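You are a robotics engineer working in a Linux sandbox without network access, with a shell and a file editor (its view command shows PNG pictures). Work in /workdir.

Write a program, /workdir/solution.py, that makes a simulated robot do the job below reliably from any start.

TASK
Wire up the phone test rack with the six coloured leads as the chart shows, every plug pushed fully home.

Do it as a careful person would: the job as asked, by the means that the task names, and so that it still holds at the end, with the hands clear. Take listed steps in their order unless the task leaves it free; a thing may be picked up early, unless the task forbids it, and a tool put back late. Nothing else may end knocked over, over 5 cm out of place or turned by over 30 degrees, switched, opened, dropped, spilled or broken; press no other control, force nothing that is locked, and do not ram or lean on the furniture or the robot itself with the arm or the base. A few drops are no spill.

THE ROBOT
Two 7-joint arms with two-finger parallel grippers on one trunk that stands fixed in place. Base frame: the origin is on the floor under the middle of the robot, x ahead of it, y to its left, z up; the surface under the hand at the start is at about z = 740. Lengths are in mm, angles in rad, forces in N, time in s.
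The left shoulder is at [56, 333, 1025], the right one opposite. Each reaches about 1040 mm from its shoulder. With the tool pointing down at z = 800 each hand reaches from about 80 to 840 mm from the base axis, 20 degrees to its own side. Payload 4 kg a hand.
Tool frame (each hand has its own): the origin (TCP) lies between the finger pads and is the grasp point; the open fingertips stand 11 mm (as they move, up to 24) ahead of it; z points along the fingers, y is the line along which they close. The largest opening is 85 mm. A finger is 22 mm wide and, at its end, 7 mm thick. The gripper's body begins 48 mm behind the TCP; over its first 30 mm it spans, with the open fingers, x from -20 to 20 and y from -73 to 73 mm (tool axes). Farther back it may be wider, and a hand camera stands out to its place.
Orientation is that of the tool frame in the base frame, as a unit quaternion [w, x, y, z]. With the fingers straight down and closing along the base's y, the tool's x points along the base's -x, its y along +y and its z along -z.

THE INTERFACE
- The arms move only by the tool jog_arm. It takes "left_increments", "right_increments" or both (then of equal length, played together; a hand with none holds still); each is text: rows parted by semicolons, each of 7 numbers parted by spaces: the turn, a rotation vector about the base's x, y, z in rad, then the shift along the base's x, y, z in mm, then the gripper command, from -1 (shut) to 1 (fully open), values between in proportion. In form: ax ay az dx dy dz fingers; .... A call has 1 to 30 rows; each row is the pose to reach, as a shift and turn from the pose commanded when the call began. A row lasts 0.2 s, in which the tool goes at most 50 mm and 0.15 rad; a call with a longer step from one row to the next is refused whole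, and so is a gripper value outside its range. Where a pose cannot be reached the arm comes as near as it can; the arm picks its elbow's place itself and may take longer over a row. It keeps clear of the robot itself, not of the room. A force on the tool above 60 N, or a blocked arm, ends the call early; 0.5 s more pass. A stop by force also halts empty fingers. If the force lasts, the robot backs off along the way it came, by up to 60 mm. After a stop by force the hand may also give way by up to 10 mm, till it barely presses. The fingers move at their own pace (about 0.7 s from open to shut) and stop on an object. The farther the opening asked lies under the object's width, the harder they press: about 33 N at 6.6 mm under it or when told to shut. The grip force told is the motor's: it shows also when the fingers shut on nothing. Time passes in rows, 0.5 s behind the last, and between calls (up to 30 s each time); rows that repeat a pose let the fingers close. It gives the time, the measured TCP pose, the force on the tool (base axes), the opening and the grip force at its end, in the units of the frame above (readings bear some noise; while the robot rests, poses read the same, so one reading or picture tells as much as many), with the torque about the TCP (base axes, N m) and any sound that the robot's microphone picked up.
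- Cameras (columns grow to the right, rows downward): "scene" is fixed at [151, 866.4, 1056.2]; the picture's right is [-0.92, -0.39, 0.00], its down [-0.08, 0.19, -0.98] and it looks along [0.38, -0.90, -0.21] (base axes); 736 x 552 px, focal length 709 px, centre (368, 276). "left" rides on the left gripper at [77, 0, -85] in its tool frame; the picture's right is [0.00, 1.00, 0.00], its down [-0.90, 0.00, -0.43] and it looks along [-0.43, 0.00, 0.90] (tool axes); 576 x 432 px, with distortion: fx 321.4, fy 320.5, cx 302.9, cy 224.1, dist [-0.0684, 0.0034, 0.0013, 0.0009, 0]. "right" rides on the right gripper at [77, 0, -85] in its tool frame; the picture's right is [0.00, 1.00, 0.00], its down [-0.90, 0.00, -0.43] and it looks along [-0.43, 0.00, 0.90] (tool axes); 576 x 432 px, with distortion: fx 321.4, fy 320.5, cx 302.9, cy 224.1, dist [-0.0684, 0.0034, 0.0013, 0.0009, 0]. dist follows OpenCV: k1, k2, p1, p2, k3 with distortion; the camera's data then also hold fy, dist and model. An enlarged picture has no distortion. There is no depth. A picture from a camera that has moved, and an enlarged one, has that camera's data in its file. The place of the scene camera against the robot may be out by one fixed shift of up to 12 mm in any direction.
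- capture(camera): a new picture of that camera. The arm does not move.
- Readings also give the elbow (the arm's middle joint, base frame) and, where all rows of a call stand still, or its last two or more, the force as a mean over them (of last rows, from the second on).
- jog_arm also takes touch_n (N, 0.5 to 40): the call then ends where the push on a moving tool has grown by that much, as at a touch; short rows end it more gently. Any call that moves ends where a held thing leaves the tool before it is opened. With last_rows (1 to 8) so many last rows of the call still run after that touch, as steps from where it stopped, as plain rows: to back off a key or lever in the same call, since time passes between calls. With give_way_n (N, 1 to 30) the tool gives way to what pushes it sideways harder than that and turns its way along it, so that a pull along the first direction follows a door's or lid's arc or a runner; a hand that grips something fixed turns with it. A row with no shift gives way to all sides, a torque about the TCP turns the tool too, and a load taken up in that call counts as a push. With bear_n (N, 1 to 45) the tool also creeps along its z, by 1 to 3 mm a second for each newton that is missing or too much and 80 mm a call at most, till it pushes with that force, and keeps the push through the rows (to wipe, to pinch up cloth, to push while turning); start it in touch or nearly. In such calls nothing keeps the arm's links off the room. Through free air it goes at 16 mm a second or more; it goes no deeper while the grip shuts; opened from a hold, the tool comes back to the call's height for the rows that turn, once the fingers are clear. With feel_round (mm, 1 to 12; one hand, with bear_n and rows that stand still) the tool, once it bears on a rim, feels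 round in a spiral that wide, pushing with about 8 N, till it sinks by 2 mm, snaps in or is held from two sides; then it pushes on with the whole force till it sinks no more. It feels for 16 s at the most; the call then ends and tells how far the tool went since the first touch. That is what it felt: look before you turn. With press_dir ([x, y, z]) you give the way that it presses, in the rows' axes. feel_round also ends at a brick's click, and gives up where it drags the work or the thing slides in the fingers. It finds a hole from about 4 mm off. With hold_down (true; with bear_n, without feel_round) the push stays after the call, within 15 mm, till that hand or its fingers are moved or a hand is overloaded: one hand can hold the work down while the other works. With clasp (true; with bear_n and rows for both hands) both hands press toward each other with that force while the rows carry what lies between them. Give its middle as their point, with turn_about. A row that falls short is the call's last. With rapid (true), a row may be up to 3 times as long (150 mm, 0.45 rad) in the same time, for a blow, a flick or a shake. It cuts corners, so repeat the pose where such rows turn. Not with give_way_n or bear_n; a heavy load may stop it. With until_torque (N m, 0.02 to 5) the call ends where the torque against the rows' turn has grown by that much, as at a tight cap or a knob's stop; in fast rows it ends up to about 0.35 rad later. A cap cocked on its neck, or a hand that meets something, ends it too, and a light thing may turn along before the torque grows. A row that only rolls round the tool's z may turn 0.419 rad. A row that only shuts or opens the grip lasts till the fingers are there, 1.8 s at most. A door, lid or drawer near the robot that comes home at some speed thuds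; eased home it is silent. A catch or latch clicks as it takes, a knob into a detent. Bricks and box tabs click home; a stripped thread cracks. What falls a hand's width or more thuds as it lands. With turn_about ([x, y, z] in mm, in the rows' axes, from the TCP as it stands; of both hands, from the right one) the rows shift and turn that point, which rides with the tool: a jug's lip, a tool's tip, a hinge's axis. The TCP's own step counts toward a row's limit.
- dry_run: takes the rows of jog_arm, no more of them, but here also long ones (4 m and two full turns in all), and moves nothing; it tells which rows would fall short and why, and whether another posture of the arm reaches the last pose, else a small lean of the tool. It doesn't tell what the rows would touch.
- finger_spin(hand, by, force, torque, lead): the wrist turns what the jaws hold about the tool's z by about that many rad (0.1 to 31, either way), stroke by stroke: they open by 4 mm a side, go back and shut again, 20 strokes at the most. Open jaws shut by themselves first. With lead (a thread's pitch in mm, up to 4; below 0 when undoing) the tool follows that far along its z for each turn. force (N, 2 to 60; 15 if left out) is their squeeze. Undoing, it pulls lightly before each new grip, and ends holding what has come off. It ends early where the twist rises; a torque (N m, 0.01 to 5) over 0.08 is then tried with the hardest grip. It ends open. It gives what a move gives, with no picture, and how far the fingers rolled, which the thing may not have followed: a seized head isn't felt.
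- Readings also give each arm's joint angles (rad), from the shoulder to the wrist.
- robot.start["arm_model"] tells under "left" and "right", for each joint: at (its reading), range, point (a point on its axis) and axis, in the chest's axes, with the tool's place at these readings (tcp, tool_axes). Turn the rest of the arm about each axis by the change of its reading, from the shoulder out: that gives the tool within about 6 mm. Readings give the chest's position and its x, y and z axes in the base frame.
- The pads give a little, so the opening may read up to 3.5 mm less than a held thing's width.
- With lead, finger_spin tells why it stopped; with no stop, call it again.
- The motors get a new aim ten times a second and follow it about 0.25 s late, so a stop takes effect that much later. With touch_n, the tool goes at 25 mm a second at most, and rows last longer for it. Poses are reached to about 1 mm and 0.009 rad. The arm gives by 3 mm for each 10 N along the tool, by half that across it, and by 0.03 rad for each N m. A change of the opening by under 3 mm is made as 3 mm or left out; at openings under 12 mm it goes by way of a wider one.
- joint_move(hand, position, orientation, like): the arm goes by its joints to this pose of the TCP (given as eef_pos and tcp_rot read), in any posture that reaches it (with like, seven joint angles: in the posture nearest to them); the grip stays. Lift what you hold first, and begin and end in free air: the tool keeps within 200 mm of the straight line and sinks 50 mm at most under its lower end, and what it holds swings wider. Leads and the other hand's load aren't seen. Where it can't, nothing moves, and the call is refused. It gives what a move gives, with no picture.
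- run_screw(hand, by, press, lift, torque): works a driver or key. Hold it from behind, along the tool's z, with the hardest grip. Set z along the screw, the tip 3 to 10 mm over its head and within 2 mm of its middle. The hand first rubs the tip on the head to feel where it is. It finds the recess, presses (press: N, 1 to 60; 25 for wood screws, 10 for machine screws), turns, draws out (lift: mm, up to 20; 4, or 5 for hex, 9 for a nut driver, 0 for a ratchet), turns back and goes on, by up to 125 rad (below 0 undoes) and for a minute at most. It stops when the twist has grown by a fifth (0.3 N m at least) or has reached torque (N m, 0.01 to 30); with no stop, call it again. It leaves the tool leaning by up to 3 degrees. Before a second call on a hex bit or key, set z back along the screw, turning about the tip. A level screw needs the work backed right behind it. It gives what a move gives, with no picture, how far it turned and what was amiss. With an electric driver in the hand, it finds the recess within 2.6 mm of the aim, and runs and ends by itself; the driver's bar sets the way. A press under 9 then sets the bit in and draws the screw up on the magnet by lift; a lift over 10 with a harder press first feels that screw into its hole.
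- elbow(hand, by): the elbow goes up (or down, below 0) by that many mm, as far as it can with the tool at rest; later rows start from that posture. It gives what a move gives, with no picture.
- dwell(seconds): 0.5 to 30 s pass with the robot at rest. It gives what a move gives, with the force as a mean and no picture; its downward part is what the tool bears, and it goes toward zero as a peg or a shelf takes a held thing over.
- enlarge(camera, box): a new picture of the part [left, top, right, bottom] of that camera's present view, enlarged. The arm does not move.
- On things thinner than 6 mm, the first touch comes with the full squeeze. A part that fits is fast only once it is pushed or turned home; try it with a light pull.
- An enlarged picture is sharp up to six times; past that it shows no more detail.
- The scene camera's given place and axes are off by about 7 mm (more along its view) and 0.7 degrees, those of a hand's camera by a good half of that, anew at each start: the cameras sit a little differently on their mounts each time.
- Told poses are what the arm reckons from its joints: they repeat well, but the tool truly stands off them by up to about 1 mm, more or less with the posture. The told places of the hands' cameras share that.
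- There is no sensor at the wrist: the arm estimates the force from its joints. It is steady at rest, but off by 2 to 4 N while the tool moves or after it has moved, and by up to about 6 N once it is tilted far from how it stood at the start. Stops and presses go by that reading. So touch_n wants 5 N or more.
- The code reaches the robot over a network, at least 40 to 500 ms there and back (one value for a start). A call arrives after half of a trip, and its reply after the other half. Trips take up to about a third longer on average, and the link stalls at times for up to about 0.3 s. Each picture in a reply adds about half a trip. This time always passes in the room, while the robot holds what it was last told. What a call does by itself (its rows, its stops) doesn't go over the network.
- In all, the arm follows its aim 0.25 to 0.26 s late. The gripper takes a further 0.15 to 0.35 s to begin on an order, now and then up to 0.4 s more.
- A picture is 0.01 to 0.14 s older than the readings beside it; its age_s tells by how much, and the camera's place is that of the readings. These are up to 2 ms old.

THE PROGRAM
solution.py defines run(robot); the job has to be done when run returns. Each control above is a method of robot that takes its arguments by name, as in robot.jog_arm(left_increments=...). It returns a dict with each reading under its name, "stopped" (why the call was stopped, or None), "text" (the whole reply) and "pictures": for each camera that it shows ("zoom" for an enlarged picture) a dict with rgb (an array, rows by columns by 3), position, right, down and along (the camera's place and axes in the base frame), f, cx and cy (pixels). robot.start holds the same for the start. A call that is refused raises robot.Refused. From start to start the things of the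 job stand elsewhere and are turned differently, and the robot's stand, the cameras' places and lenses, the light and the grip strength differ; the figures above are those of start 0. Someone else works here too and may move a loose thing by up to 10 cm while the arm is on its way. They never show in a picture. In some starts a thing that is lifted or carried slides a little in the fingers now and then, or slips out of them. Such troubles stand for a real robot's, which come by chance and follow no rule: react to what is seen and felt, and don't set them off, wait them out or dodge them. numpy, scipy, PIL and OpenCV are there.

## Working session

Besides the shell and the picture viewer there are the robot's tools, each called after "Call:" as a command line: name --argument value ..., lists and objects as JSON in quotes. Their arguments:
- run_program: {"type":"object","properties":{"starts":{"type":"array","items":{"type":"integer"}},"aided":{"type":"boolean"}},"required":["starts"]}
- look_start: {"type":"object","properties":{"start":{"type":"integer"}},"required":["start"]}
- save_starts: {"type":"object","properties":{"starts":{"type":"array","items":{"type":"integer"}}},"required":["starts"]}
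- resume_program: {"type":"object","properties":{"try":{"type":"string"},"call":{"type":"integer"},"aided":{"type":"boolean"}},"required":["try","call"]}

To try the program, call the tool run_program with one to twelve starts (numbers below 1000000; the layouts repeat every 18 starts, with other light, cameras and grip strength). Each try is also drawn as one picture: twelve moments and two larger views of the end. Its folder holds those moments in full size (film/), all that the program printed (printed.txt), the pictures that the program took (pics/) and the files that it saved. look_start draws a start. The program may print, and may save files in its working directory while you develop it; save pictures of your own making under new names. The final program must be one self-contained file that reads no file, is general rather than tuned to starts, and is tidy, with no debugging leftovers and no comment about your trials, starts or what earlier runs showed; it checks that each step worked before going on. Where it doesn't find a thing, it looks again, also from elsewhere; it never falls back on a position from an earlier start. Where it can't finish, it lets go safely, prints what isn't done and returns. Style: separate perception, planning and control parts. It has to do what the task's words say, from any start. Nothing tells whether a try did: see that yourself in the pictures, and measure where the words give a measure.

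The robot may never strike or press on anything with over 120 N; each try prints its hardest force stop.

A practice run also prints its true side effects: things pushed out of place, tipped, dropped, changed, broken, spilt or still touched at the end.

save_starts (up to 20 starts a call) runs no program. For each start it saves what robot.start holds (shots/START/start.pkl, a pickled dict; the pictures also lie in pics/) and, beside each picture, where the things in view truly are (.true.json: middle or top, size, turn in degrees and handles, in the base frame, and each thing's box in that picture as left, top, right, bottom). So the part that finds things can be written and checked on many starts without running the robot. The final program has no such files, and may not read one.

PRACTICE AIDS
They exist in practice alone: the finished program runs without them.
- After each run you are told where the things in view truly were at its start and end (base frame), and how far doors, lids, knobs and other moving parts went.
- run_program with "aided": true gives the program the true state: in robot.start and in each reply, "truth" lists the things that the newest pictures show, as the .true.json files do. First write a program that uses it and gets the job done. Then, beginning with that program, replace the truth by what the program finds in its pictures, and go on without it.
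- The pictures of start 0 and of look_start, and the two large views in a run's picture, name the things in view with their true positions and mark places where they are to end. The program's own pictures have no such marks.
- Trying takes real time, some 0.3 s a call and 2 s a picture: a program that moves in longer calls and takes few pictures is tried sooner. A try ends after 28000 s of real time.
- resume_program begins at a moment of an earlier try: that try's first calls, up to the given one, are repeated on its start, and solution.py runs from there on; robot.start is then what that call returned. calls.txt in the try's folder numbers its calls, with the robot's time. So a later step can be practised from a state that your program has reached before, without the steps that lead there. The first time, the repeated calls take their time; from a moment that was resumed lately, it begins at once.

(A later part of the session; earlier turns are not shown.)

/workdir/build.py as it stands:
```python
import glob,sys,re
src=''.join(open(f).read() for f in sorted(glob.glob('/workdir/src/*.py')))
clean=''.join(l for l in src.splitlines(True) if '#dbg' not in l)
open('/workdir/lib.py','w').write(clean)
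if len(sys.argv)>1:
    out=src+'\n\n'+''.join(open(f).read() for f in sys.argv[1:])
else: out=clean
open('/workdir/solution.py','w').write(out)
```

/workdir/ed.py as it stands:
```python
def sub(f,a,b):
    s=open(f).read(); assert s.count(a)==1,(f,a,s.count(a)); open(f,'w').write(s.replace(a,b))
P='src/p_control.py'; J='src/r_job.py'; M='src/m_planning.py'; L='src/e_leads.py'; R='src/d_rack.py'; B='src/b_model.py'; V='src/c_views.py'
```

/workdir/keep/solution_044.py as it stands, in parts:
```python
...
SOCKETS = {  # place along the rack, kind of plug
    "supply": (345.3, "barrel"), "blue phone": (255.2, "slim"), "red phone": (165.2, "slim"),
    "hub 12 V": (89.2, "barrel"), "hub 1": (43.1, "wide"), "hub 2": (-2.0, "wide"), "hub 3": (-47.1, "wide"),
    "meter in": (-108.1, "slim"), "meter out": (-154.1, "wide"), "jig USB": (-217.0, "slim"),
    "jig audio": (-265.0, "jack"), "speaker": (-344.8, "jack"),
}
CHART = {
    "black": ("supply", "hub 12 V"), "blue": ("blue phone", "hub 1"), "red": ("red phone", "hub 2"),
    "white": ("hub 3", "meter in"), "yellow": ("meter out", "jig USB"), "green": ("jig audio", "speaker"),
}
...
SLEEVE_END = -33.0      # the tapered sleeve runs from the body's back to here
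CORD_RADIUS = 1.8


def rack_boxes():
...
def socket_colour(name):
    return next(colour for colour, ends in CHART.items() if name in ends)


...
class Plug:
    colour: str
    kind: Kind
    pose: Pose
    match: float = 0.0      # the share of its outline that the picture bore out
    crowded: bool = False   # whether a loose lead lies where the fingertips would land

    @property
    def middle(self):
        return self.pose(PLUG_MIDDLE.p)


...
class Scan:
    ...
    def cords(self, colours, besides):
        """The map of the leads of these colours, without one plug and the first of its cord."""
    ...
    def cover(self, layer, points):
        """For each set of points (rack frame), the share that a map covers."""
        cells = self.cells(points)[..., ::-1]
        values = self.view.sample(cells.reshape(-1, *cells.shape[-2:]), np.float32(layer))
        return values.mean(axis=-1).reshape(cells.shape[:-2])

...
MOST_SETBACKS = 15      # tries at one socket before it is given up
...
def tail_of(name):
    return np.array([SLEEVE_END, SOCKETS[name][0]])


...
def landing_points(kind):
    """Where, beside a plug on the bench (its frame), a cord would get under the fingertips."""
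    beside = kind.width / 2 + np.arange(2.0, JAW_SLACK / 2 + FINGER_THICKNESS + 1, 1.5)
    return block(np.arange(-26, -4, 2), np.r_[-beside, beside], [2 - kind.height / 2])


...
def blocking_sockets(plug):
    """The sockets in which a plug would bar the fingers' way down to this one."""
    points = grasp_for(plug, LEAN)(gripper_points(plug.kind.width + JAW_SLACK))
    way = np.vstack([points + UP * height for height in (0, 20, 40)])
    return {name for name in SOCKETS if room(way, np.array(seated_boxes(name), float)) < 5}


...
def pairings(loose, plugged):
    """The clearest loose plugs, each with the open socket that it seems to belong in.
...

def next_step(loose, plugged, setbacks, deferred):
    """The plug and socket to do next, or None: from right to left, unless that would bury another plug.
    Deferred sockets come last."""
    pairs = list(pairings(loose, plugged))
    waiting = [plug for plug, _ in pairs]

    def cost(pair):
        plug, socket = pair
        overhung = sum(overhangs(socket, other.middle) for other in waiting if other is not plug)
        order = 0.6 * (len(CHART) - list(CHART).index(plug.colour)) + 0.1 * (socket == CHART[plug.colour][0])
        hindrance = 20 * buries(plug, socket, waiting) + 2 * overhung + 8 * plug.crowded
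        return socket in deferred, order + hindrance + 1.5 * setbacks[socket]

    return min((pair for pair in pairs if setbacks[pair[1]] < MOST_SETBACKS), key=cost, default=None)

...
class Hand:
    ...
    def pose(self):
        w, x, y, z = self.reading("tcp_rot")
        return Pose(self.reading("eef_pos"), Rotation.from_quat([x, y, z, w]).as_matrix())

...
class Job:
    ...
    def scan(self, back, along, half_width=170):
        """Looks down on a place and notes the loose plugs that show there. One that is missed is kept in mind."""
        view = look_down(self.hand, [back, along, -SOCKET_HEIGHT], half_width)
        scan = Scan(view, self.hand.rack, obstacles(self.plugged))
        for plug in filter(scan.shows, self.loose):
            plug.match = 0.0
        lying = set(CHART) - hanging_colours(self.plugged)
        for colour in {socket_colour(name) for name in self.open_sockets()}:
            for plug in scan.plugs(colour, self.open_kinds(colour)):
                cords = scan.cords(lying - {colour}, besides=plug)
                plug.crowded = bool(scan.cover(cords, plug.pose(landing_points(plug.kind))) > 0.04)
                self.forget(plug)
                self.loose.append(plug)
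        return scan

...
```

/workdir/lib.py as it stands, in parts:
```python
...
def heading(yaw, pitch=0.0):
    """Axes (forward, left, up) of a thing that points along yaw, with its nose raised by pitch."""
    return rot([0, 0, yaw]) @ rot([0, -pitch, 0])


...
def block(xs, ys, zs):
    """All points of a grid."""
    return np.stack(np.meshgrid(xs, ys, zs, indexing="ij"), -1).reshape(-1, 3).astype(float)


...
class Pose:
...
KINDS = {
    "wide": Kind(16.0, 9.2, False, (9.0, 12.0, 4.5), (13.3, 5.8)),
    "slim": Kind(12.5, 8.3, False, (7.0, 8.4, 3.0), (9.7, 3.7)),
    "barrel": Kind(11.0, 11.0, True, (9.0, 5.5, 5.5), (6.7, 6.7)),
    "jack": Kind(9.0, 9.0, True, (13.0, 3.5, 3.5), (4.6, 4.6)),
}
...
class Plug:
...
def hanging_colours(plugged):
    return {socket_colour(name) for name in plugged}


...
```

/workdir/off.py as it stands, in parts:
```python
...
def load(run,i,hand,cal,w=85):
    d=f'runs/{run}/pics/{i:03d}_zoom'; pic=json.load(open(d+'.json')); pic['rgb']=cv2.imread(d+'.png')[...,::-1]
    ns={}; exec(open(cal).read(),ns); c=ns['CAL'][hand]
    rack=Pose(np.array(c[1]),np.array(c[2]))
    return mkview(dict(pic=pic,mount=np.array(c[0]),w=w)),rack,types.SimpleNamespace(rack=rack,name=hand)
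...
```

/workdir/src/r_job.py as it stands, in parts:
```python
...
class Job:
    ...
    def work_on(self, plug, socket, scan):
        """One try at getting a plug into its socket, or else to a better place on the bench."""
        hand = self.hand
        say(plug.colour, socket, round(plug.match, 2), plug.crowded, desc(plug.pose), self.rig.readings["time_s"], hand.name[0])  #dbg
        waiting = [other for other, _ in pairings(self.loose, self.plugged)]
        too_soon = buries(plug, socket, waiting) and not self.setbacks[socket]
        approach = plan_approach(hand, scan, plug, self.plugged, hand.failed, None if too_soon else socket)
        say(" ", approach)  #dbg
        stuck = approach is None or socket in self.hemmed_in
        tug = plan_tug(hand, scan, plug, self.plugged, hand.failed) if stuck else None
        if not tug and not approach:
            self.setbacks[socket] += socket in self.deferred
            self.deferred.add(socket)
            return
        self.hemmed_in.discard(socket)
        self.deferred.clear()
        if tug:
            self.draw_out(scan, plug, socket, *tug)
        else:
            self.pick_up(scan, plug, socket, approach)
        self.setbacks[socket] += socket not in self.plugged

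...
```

```bash
cd /workdir && cat dev.py; cat brief.py; sed -n 140,215p solution.py
```

```text
import pickle
np.set_printoptions(suppress=True,precision=2,linewidth=200,legacy='1.25')
OUT=open('dbg.txt','w'); LOG=[]
def say(*a): print(*a,file=OUT,flush=True)
def keep(v,kind,p=None):
    h=v.hand; LOG.append(dict(hand=h.name,kind=kind,pic=v.picture,mount=h.mount,w=v.opening,rack=(h.rack.p,h.rack.R),plug=p and (p.colour,[k for k in KINDS if KINDS[k]==p.kind][0],p.pose.p,p.pose.R,p.match)))
    say('  #',len(LOG)-1,kind)
def desc(P): return f"{P.p.round(1)} rpy {np.degrees(Rotation.from_matrix(P.R).as_euler('xyz')).round(1)}"
TR=open('trace.txt','w')
def trace(rig,control,a):
    h=rig.hands[a.get('hand') or ('left' if 'left_increments' in a else 'right')]; P=h.rack.inverse()@h.pose if h.rack else h.pose
    e=h.rack.inverse()(h.reading('elbow')) if h.rack else h.reading('elbow')
    print(round(rig.readings['time_s']),f"#{len(LOG)}",h.name[0],control[:5],P.p.round(),'z',P.R[:,2],'yaw',round(np.degrees(np.arctan2(-P.R[0,1],P.R[1,1]))),h.reading('joint angles'),e.round(),round(h.opening,1),h.reading('ft_force').round(),str(rig.readings['stopped'] or '')[:90],file=TR,flush=True)
_run=run
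def run(robot):
    try: _run(robot)
    finally: pickle.dump(LOG,open('log.pkl','wb'))
import sys,re
for d in sys.argv[1:]:
    print('==',d); line=''; last=None
    for l in open(f'runs/{d}/dbg.txt'):
        l=l.rstrip()
        if re.match(r'^(black|blue|red|white|yellow|green) ',l):
            print(line); line=re.sub(r'\s+',' ',l.replace('rpy','').replace('False','').replace('True','CROWD'))
        elif 'Approach' in l:
            m=re.search(r'lean=(\S+), turned=(\w+), offset=array\(\[(.*)\]\), direct=(\w+)',l); o=[int(float(x)) for x in m[3].split(',')][:2]
            line+=f" |{'' if m[1]=='0.3' else ' lean'+m[1]}{' T' if m[2]=='True' else ''}{' off'+str(o) if any(o) else ''}{'' if m[4]=='True' else ' INDIRECT'}"
        elif l.strip()=='None': line+=' |NOAPPROACH'
        elif l.startswith('  #'): last=l.split()[1]; line+=(f' s{last}' if 'survey' in l else '')
        elif l.startswith(' near'): line+=f' n{last}:'+l.split()[1]
        elif l.startswith(' take'): line+=' t'+l.split()[1]+'/'+re.search(r'\[(.*?)\]',l)[1].split()[2]
        elif l.startswith(' held'): line+=' h'+l.split()[1]+(' NOSOCK' if 'None' in l else '')
        elif l.startswith('  touch'): line+=' e'+l.split()[-1]
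        elif l.startswith('  push'):
            w=l.split()
            if w[1]=='3': line+=f" {'SNAP' if w[2]=='True' else 'nosnap'}@{f}({w[3]})"
            elif w[1]=='14': line+=' FEEL'
            f=w[1]
        elif l.startswith('  !') and 'snap None' not in l: line+=' !'+re.sub(r'stopped in row \d+ \(\w+ hand\):','',l[4:])[:50]
        elif l.startswith(' aside'): line+=' ASIDE'+re.sub(r'\s+',' ',l[6:])
        elif l.startswith(' seated'):
            m=re.match(r' seated (.*) (\S+) \[\s*(\S+)',l.split('rpy')[0]); line+=f' [{last} {m[1]} {m[2]} {m[3]}]' if float(m[2])<0.7 or abs(float(m[3]))>0.8 else ' .'
        elif 'calibrated' in l: line+=' '+' '.join(l.split()[:4])
        elif l.startswith(' *'): line+=re.sub(r'\s+',' ',l)
    print(line)

def rack_boxes():
    """The low and high corners of the devices and of the plate that they stand on."""
    boxes = [((0, right, -SOCKET_HEIGHT), (depth, left, top)) for left, right, depth, top in DEVICES.values()]
    return boxes + [((-3, -420, -SOCKET_HEIGHT), (200, 420, 6 - SOCKET_HEIGHT))]


def socket_place(name):
    return np.array([0.0, SOCKETS[name][0], 0.0])


def socket_colour(name):
    return next(colour for colour, ends in CHART.items() if name in ends)


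def other_end(name):
    return next(other for other in CHART[socket_colour(name)] if other != name)


def socket_kind(name):
    return KINDS[SOCKETS[name][1]]


def ring(x, radius):
    angles = np.linspace(0, 2 * np.pi, 32, endpoint=False)
    return np.column_stack([np.full(32, x), radius * np.cos(angles), radius * np.sin(angles)])


@cache
def plug_parts(kind):
    """Corner points of a plug's convex parts: its body, its sleeve and the first of its cord."""
    edge = 1.2 if kind.round else 1.7
    if kind.round:
        radius = kind.width / 2
        back = [ring(edge - BODY_LENGTH - edge * np.sin(a), radius - edge + edge * np.cos(a))
                for a in np.linspace(0, np.pi / 2, 4)]
        body = np.vstack([ring(0, radius)] + back)
    else:
        ball = np.vstack([ring(edge * np.sin(a), edge * np.cos(a))[::2] for a in np.linspace(-np.pi / 2, np.pi / 2, 9)])
        half = np.array([BODY_LENGTH, kind.width, kind.height]) / 2
        body = ball + np.where(ball >= 0, 1, -1) * (half - edge) - [half[0], 0, 0]
    sleeve = np.vstack([ring(-BODY_LENGTH, 3.3), ring(SLEEVE_END, 2.4)])
    cord = np.vstack([ring(SLEEVE_END + 1, CORD_RADIUS + 0.3), ring(SLEEVE_END - 12, CORD_RADIUS + 1.5)])
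    return body, sleeve, cord


# The gripper, in the tool frame.
FULL_OPENING = 85.0
FINGER_WIDTH = 22.0
FINGER_THICKNESS = 6.5
WRIST_SETBACK = 310.0
LEAN = 0.30      # the hand leans back from the rack by this much
SHOULDERS = {"left": (56.0, 333.0, 1025.0), "right": (56.0, -333.0, 1025.0)}


def fingertip_reach(opening):
    """How far the fingertips stand ahead of the TCP; the linkage swings them forward as they shut."""
    return np.interp(opening, [0, 14, 30, 50, 70, 85], [24.1, 24.0, 23.3, 20.8, 16.2, 11.0])


def finger_corner(side, opening):
    """The outer corner of a finger's rounded tip, as it shows in the hand camera."""
    return np.array([FINGER_WIDTH / 2, side * (opening / 2 + FINGER_THICKNESS), fingertip_reach(opening) - 2.9])


def tool_axes(axes, lean):
    """The tool's axes for a hand that faces along the given axes and leans back."""
    return axes @ rot([0, -lean, 0]) @ np.diag([-1.0, 1.0, -1.0])


@cache
def gripper_points(opening):
    """Points on the gripper's outside, from the fingertips to the wrist, with the camera."""
    tip, gap = fingertip_reach(opening), opening / 2
    sections = np.array([      # z, and the half widths along x and y
        (-200, 48, 48), (-90, 42, 48), (-78, 20, 52 + gap / 2), (-48, 20, 52 + gap / 2),
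```

```bash
cd /workdir && python - <<'E'
from ed import *
sub(L,"    crowded: bool = False   # whether a loose lead lies where the fingertips would land\n","    crowders: tuple = ()    # the loose leads that lie where the fingertips would land\n")
sub(J,"""                cords = scan.cords(lying - {colour}, besides=plug)
                plug.crowded = bool(scan.cover(cords, plug.pose(landing_points(plug.kind))) > 0.04)
""","""                landing = plug.pose(landing_points(plug.kind))
                plug.crowders = tuple(other for other in lying - {colour}
                                      if scan.cover(scan.cords([other], besides=plug), landing) > 0.04)
""")
sub(J,"plug.crowded,","bool(plug.crowders),")
sub(B,"CORD_RADIUS = 1.8\n","CORD_RADIUS = 1.8\nCORD_SPAN = 342.0       # how far apart the two sleeves of a lead can be\n")
s=open(M).read()
s=s[:s.index("def next_step(")]+'''def cord_course(first, second):
    """Points (x, y) along the loop, hanging away from the rack, in which a cord between two places comes to lie."""
    depth = np.sqrt(max(0.0, CORD_SPAN ** 2 - np.sum((first - second) ** 2))) / 2
    shares = np.linspace(-1, 1, 61)[:, None]
    return (first + second + shares * (second - first)) / 2 - [depth, 0] * (1 - np.abs(shares) ** 3)


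def entanglement(plug, socket, course):
    """How much a cord laid along this course hinders a plug: by passing over it, or by parting it from its socket."""
    distance = np.linalg.norm(course - plug.middle[:2], axis=1).min()
    outline = np.float32(np.vstack([course, course[[-1, 0]] * [0, 1]]))
    inside = cv2.pointPolygonTest(outline, plug.middle[:2].tolist(), False) > 0
    parted = inside and not course[:, 1].min() < SOCKETS[socket][0] < course[:, 1].max()
    return np.interp(distance, [20, 40], [5, 0]) + 8 * parted


def least_trouble(plugs, plugged):
    """For each of the plugs (by socket), how much the leads get in each other's way if that one is done next
    and the rest in the best order."""
    @cache
    def hindrance(socket, colour, seated):
        plug = plugs[socket]
        if not seated:
            return 6 * (colour in plug.crowders)
        ends = [plugs[name].pose([SLEEVE_END, 0, 0])[:2] if name in plugs and name not in seated else tail_of(name)
                for name in CHART[colour]]
        barred = not seated.isdisjoint(blocking_sockets(plug))
        return 20 * barred + (colour != plug.colour) * entanglement(plug, socket, cord_course(*ends))

    @cache
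    def troubles(done):
        leads = [(colour, done.intersection(ends)) for colour, ends in CHART.items()]
        return {socket: sum(hindrance(socket, *lead) for lead in leads)
                + min(troubles(done | {socket}).values(), default=0) for socket in plugs if socket not in done}

    return troubles(frozenset(plugged))


def next_step(loose, plugged, setbacks, deferred):
    """The plug and socket to do next, or None: from right to left, unless another order makes less trouble.
    Deferred sockets come last."""
    plugs = {socket: plug for plug, socket in pairings(loose, plugged) if setbacks[socket] < MOST_SETBACKS}
    trouble = least_trouble(plugs, plugged)

    def cost(socket):
        colour = socket_colour(socket)
        order = 0.6 * (len(CHART) - list(CHART).index(colour)) + 0.1 * (socket == CHART[colour][0])
        return socket in deferred, order + trouble[socket] + 1.5 * setbacks[socket]

    socket = min(plugs, key=cost, default=None)
    return socket and (plugs[socket], socket)
'''
open(M,'w').write(s)
E
python build.py dev.py; cp keep/solution_044.py lib44.py; python - <<'E'
import json
j=json.load(open('/workdir/shots/8/pics/000_scene.true.json')); 
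for t in (j if isinstance(j,list) else j.get('things',j)): print(t)
E
ls runs | cut -c1-3 | uniq -c | tail -22 | tr '\n' ' '; ls runs/042*/ | head -12
```

```text
{'name': 'black lead', 'centre': [363.0, 267.0, 742.0], 'corners': [[292.0, 272.0, 742.0], [299.0, 237.0, 742.0], [453.0, 259.0, 745.0], [442.0, 310.0, 745.0]], 'top_z': 745.0, 'box': [230, 331, 291, 409]}
{'name': 'black barrel plug', 'centre': [461.0, 314.0, 745.0], 'size': [11.0, 11.0, 42.0], 'yaw': -78.0, 'tilt': 90, 'foot_top_z': [740.0, 751.0], 'box': [223, 338, 231, 347]}
{'name': 'black barrel plug', 'centre': [472.0, 263.0, 745.0], 'size': [11.0, 11.0, 42.0], 'yaw': -78.0, 'tilt': 90, 'foot_top_z': [740.0, 751.0], 'box': [240, 315, 253, 332]}
{'name': 'blue lead', 'centre': [311.0, 115.0, 742.0], 'corners': [[246.0, 128.0, 740.0], [249.0, 86.0, 740.0], [399.0, 98.0, 744.0], [394.0, 150.0, 744.0]], 'top_z': 744.0, 'box': [312, 323, 371, 401]}
{'name': 'blue slim plug', 'centre': [412.0, 152.0, 744.0], 'size': [12.0, 8.0, 40.0], 'yaw': -84.0, 'tilt': 90, 'foot_top_z': [740.0, 748.0], 'box': [302, 319, 313, 337]}
{'name': 'blue wide plug', 'centre': [418.0, 100.0, 744.0], 'size': [16.0, 9.0, 42.0], 'yaw': -84.0, 'tilt': 90, 'foot_top_z': [740.0, 749.0], 'box': [322, 305, 336, 324]}
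{'name': 'red lead', 'centre': [427.0, 125.0, 744.0], 'corners': [[363.0, 101.0, 746.0], [511.0, 96.0, 744.0], [513.0, 148.0, 744.0], [369.0, 153.0, 745.0]], 'top_z': 747.0, 'box': [290, 274, 342, 350]}
{'name': 'red slim plug', 'centre': [531.0, 147.0, 744.0], 'size': [12.0, 8.0, 40.0], 'yaw': -93.0, 'tilt': 90, 'foot_top_z': [740.0, 748.0], 'box': [283, 266, 292, 284]}
{'name': 'red wide plug', 'centre': [530.0, 95.0, 744.0], 'size': [16.0, 9.0, 42.0], 'yaw': -93.0, 'tilt': 90, 'foot_top_z': [740.0, 749.0], 'box': [305, 255, 316, 275]}
{'name': 'white lead', 'centre': [403.0, -58.0, 743.0], 'corners': [[333.0, -50.0, 742.0], [335.0, -82.0, 745.0], [492.0, -61.0, 744.0], [485.0, -25.0, 745.0]], 'top_z': 746.0, 'box': [372, 253, 428, 325]}
{'name': 'white wide plug', 'centre': [504.0, -20.0, 744.0], 'size': [16.0, 9.0, 42.0], 'yaw': -75.0, 'tilt': 90, 'foot_top_z': [740.0, 749.0], 'box': [358, 246, 373, 263]}
{'name': 'white slim plug', 'centre': [509.0, -57.0, 744.0], 'size': [12.0, 8.0, 40.0], 'yaw': -78.0, 'tilt': 90, 'foot_top_z': [740.0, 748.0], 'box': [374, 237, 388, 254]}
{'name': 'yellow lead', 'centre': [415.0, -110.0, 742.0], 'corners': [[346.0, -105.0, 742.0], [485.0, -161.0, 744.0], [507.0, -118.0, 744.0], [361.0, -67.0, 742.0]], 'top_z': 744.0, 'box': [407, 236, 439, 312]}
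{'name': 'yellow wide plug', 'centre': [525.0, -123.0, 744.0], 'size': [16.0, 9.0, 42.0], 'yaw': -106.0, 'tilt': 90, 'foot_top_z': [740.0, 749.0], 'box': [402, 217, 411, 236]}
{'name': 'yellow slim plug', 'centre': [503.0, -166.0, 744.0], 'size': [12.0, 8.0, 40.0], 'yaw': -106.0, 'tilt': 90, 'foot_top_z': [740.0, 748.0], 'box': [425, 223, 432, 237]}
{'name': 'green lead', 'centre': [402.0, -336.0, 742.0], 'corners': [[329.0, -342.0, 742.0], [341.0, -372.0, 742.0], [493.0, -335.0, 744.0], [477.0, -285.0, 744.0]], 'top_z': 744.0, 'box': [485, 217, 551, 270]}
      6 025      12 026       3 027       1 028       1 029       1 030       1 031       1 032       1 033       1 034       1 035       1 036       1 037       2 038       4 039       1 040       1 041       6 042       2 043      12 044       6 045      12 046 runs/042_start200/:
calls.txt
dbg.txt
film
film.png
log.pkl
pics
printed.txt
solution.py
trace.txt

runs/042_start202/:
```

```bash
cd /workdir && cat > order.py <<'E'
import json,glob,time,numpy as np
import lib as N, lib44 as O
ORIG={0:None}
def truth(k):
    T=[]
    for c in ('scene','left','right'):
        j=json.load(open(f'shots/{k}/pics/000_{c}.true.json')); j=j if isinstance(j,list) else j['things']
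        for t in j:
            if 'plug' in t['name'] and not any(t['name']==u['name'] and t['centre']==u['centre'] for u in T): T.append(t)
    return T
import pickle
def origin(k):
    for d in sorted(glob.glob('runs/04[456]*')):
        if int(d.split('start')[1])%18==k:
            f=sorted(glob.glob(d+'/pics/*_zoom.json'))[-1]; 
            fs=[json.load(open(f)) for f in sorted(glob.glob(d+'/pics/*_zoom.json'))]
            p=[j['position'] for j in fs if j['position'][2]>1000][0]   # first survey: (-115, 70)
            return np.array([round((p[0]+115-24)/50)*50+24,round((p[1]-70-37)/50)*50+37,785.])
SH={'supply':'K1','hub 12 V':'K2','blue phone':'Bs','hub 1':'Bw','red phone':'Rs','hub 2':'Rw','hub 3':'Ww','meter in':'Ws','meter out':'Yw','jig USB':'Ys','jig audio':'G1','speaker':'G2'}
for k in range(18):
    o=origin(k); T=truth(k); res=[]
    for L in (O,N):
        loose=[]
        for t in T:
            col,kind=t['name'].split()[:2]; kind=L.KINDS[kind if kind in L.KINDS else 'jack']
            R=L.heading(np.radians(t['yaw']+90)); c=np.array(t['centre'])-o
            p=L.Plug(col,kind,L.Pose(c+R[:,0]*12,R)); p.match=0.9; loose.append(p)
        for p in loose:
            land=p.pose(L.landing_points(p.kind))[:,:2]
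            cr={q.colour for q in loose if q.colour!=p.colour and np.linalg.norm(q.pose(L.block(np.arange(-170,0,2),[0],[0]))[:,None,:2]-land,axis=-1).min()<2}
            p.crowders=tuple(cr)
        plugged=set(); seq=[]; t0=time.time(); tot=0; first=None
        while True:
            if L is O:
                for p in loose: p.crowded=bool(set(p.crowders)-L.hanging_colours(plugged))
            st=L.next_step(loose,plugged,dict.fromkeys(L.SOCKETS,0),set())
            if first is None: first=time.time()-t0
            if not st: break
            p,s=st
            plugs={s_:q for q,s_ in L.pairings(loose,plugged)}
            tr=0
            for col,ends in N.CHART.items():
                seated=plugged&set(ends)
                if not seated: tr+=6*(col in p.crowders)
                elif col!=p.colour:
                    e=[plugs[n].pose([-33,0,0])[:2] if n in plugs and n not in seated else N.tail_of(n) for n in ends]
                    tr+=N.entanglement(p,s,N.cord_course(*e))
            tr+=20*bool(plugged&L.blocking_sockets(p))
            seq.append(SH[s]+(f'({tr:.0f})' if tr>=0.5 else '')); plugged.add(s); loose=[q for q in loose if q is not p]
        res.append(' '.join(seq))
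    print(k,o[:2],len(T),f'{first:.2f}s'); print('   old',res[0]); print('   new',res[1] if res[1]!=res[0] else 'same')
E
python order.py
```

```text
0 [574.  87.] 10 0.06s
   old Ys Yw Ws Ww Rw K1 Rs Bw K2 Bs(5)
   new Ys Yw Ws Ww Rw Rs Bw K2 Bs(5) K1
1 [574. -63.] 10 0.06s
   old Ys Ww Ws Yw Rw K1 Bs Rs Bw(22) K2(3)
   new Ys Ww Ws Yw Rw Bs Rs Bw(22) K2(3) K1
2 [474. -13.] 10 0.06s
   old Ys Yw Ws Ww Rw Bw Rs Bs K2 K1
   new same
3 [474. -63.] 10 0.06s
   old Ys Ww Yw(5) Ws Rw Bw K1 Rs K2 Bs(3)
   new Ys Ww Yw(5) Ws Rw Bw Rs K2 K1 Bs(3)
4 [574. -63.] 10 0.06s
   old Ww Ws Yw Ys Rw K2 Bs K1 Rs Bw(14)
   new Ww Ws Yw Ys Rw Rs Bw(5) K2 Bs K1
5 [ 574. -113.] 10 0.06s
   old Ys Yw Ws Ww Rw K1 Bs Rs Bw K2(5)
   new same
6 [574. -13.] 10 0.06s
   old Ys Yw Ws Ww Rw Bs Rs Bw(5) K2 K1
   new Ys Yw Ws Ww Rw Rs Bw(5) Bs K2 K1
7 [574.  37.] 10 0.06s
   old Ys Yw Ws Ww Rw Bs Rs Bw(1) K2 K1
   new same
8 [574.  37.] 10 0.06s
   old Ys Yw Ws Ww Rw Rs Bw(4) K2 K1 Bs(13)
   new Ys Yw Ws Ww Bs Rw Bw(2) Rs K2(5) K1
9 [574. -63.] 10 0.06s
   old Ys Yw Ws Ww Rw K1 Bs Rs Bw(20) K2(4)
   new Ys Yw Ws Ww Rw Bw Bs Rs(20) K2(4) K1
10 [574. -63.] 10 0.06s
   old Ys Yw Ws Ww Rw Rs Bw(4) K2 Bs(9) K1
   new Ys Yw Ws Ww Rw Bw(2) Rs Bs(4) K2(5) K1
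11 [574. -13.] 10 0.06s
   old Ys Yw Ws Ww Rw Bs Rs Bw K2(5) K1(4)
   new Ys Yw Ws Ww Rw K1 Bs Rs Bw K2(5)
12 [574. -63.] 10 0.06s
   old Ys Yw Ws K1 Rw Ww(5) Bw Rs(4) K2 Bs(1)
   new Ys Yw Ws Rw Bw Rs(4) Ww(1) Bs(1) K2 K1
13 [ 574. -113.] 10 0.06s
   old Ww Ws Yw Ys Rw K1 Bs Rs Bw(20) K2(4)
   new same
14 [624. -13.] 10 0.06s
   old Ys Yw Ws Ww Rw K1 Bw Rs(22) K2 Bs(20)
   new Ys Yw Ws Ww Rw Rs Bw(20) K2 Bs(20) K1
15 [574. -63.] 10 0.06s
   old Ys Yw Ws Ww Rw Rs Bw(4) K1 K2 Bs(9)
   new Ys Yw Ws Ww Rw Bw(3) Rs K2 K1 Bs(9)
16 [524.  37.] 10 0.06s
   old Ys Yw Ws Ww Rw Rs Bw Bs K2(5) K1(3)
   new Ys Yw Ws Ww Rw Rs Bw K2(4) Bs K1(3)
17 [624.  37.] 10 0.06s
   old Ys Yw Ws Ww Rw Bw Rs K2 Bs K1
   new same
```

```bash
cd /workdir && python - <<'E'
from ed import *
sub('order.py',"            return np.array([round((p[0]+115-24)/50)*50+24,","            x=[j['position'][0] for j in fs if 900<j['position'][2]<915][0]\n            return np.array([round((x+X0-24)/50)*50+24,")
import json,glob
fs=[json.load(open(f)) for f in sorted(glob.glob('runs/045_start46150/pics/*_zoom.json'))]
x=[j['position'][0] for j in fs if 900<j['position'][2]<915][0]
sub('order.py',"ORIG={0:None}",f"X0={524-x}")
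E
python order.py
```

```text
0 [574.  87.] 10 0.07s
   old Ys Yw Ws Ww Rw K1 Rs Bw K2 Bs(5)
   new Ys Yw Ws Ww Rw Rs Bw K2 Bs(5) K1
1 [624. -63.] 10 0.05s
   old Ys Yw Ws Ww Rw Bs Rs Bw(5) K2 K1
   new same
2 [474. -13.] 10 0.07s
   old Ys Yw Ws Ww Rw Bw Rs Bs K2 K1
   new same
3 [474. -63.] 10 0.07s
   old Ys Ww Yw(5) Ws Rw Bw K1 Rs K2 Bs(3)
   new Ys Ww Yw(5) Ws Rw Bw Rs K2 K1 Bs(3)
4 [574. -63.] 10 0.07s
   old Ww Ws Yw Ys Rw K2 Bs K1 Rs Bw(14)
   new Ww Ws Yw Ys Rw Rs Bw(5) K2 Bs K1
5 [ 624. -113.] 10 0.05s
   old Ys Yw Ws Ww Rw K1 Rs Bw K2 Bs(5)
   new Ys Yw Ws Ww Rw Rs Bw K2 Bs(5) K1
6 [574. -13.] 10 0.07s
   old Ys Yw Ws Ww Rw Bs Rs Bw(5) K2 K1
   new Ys Yw Ws Ww Rw Rs Bw(5) Bs K2 K1
7 [574.  37.] 10 0.06s
   old Ys Yw Ws Ww Rw Bs Rs Bw(1) K2 K1
   new same
8 [574.  37.] 10 0.06s
   old Ys Yw Ws Ww Rw Rs Bw(4) K2 K1 Bs(13)
   new Ys Yw Ws Ww Bs Rw Bw(2) Rs K2(5) K1
9 [624. -63.] 10 0.06s
   old Ys Yw Ws Ww Rw Bs Rs Bw(1) K2 K1
   new same
10 [574. -63.] 10 0.06s
   old Ys Yw Ws Ww Rw Rs Bw(4) K2 Bs(9) K1
   new Ys Yw Ws Ww Rw Bw(2) Rs Bs(4) K2(5) K1
11 [574. -13.] 10 0.05s
   old Ys Yw Ws Ww Rw Bs Rs Bw K2(5) K1(4)
   new Ys Yw Ws Ww Rw K1 Bs Rs Bw K2(5)
12 [574. -63.] 10 0.06s
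   old Ys Yw Ws K1 Rw Ww(5) Bw Rs(4) K2 Bs(1)
   new Ys Yw Ws Rw Bw Rs(4) Ww(1) Bs(1) K2 K1
13 [ 624. -113.] 10 0.07s
   old Ys Yw Ws Ww Rw K1 Bs Rs Bw(3) K2(5)
   new same
14 [674. -13.] 10 0.07s
   old Ys Yw Ws Ww Rw K1 Bw Bs Rs(5) K2(2)
   new Ys Yw Ws Ww Rw Bw K2 Bs K1 Rs(6)
15 [574. -63.] 10 0.06s
   old Ys Yw Ws Ww Rw Rs Bw(4) K1 K2 Bs(9)
   new Ys Yw Ws Ww Rw Bw(3) Rs K2 K1 Bs(9)
16 [524.  37.] 10 0.08s
   old Ys Yw Ws Ww Rw Rs Bw Bs K2(5) K1(3)
   new Ys Yw Ws Ww Rw Rs Bw K2(4) Bs K1(3)
17 [624.  37.] 10 0.08s
   old Ys Yw Ws Ww Rw Bw Rs K2 Bs K1
   new same
```

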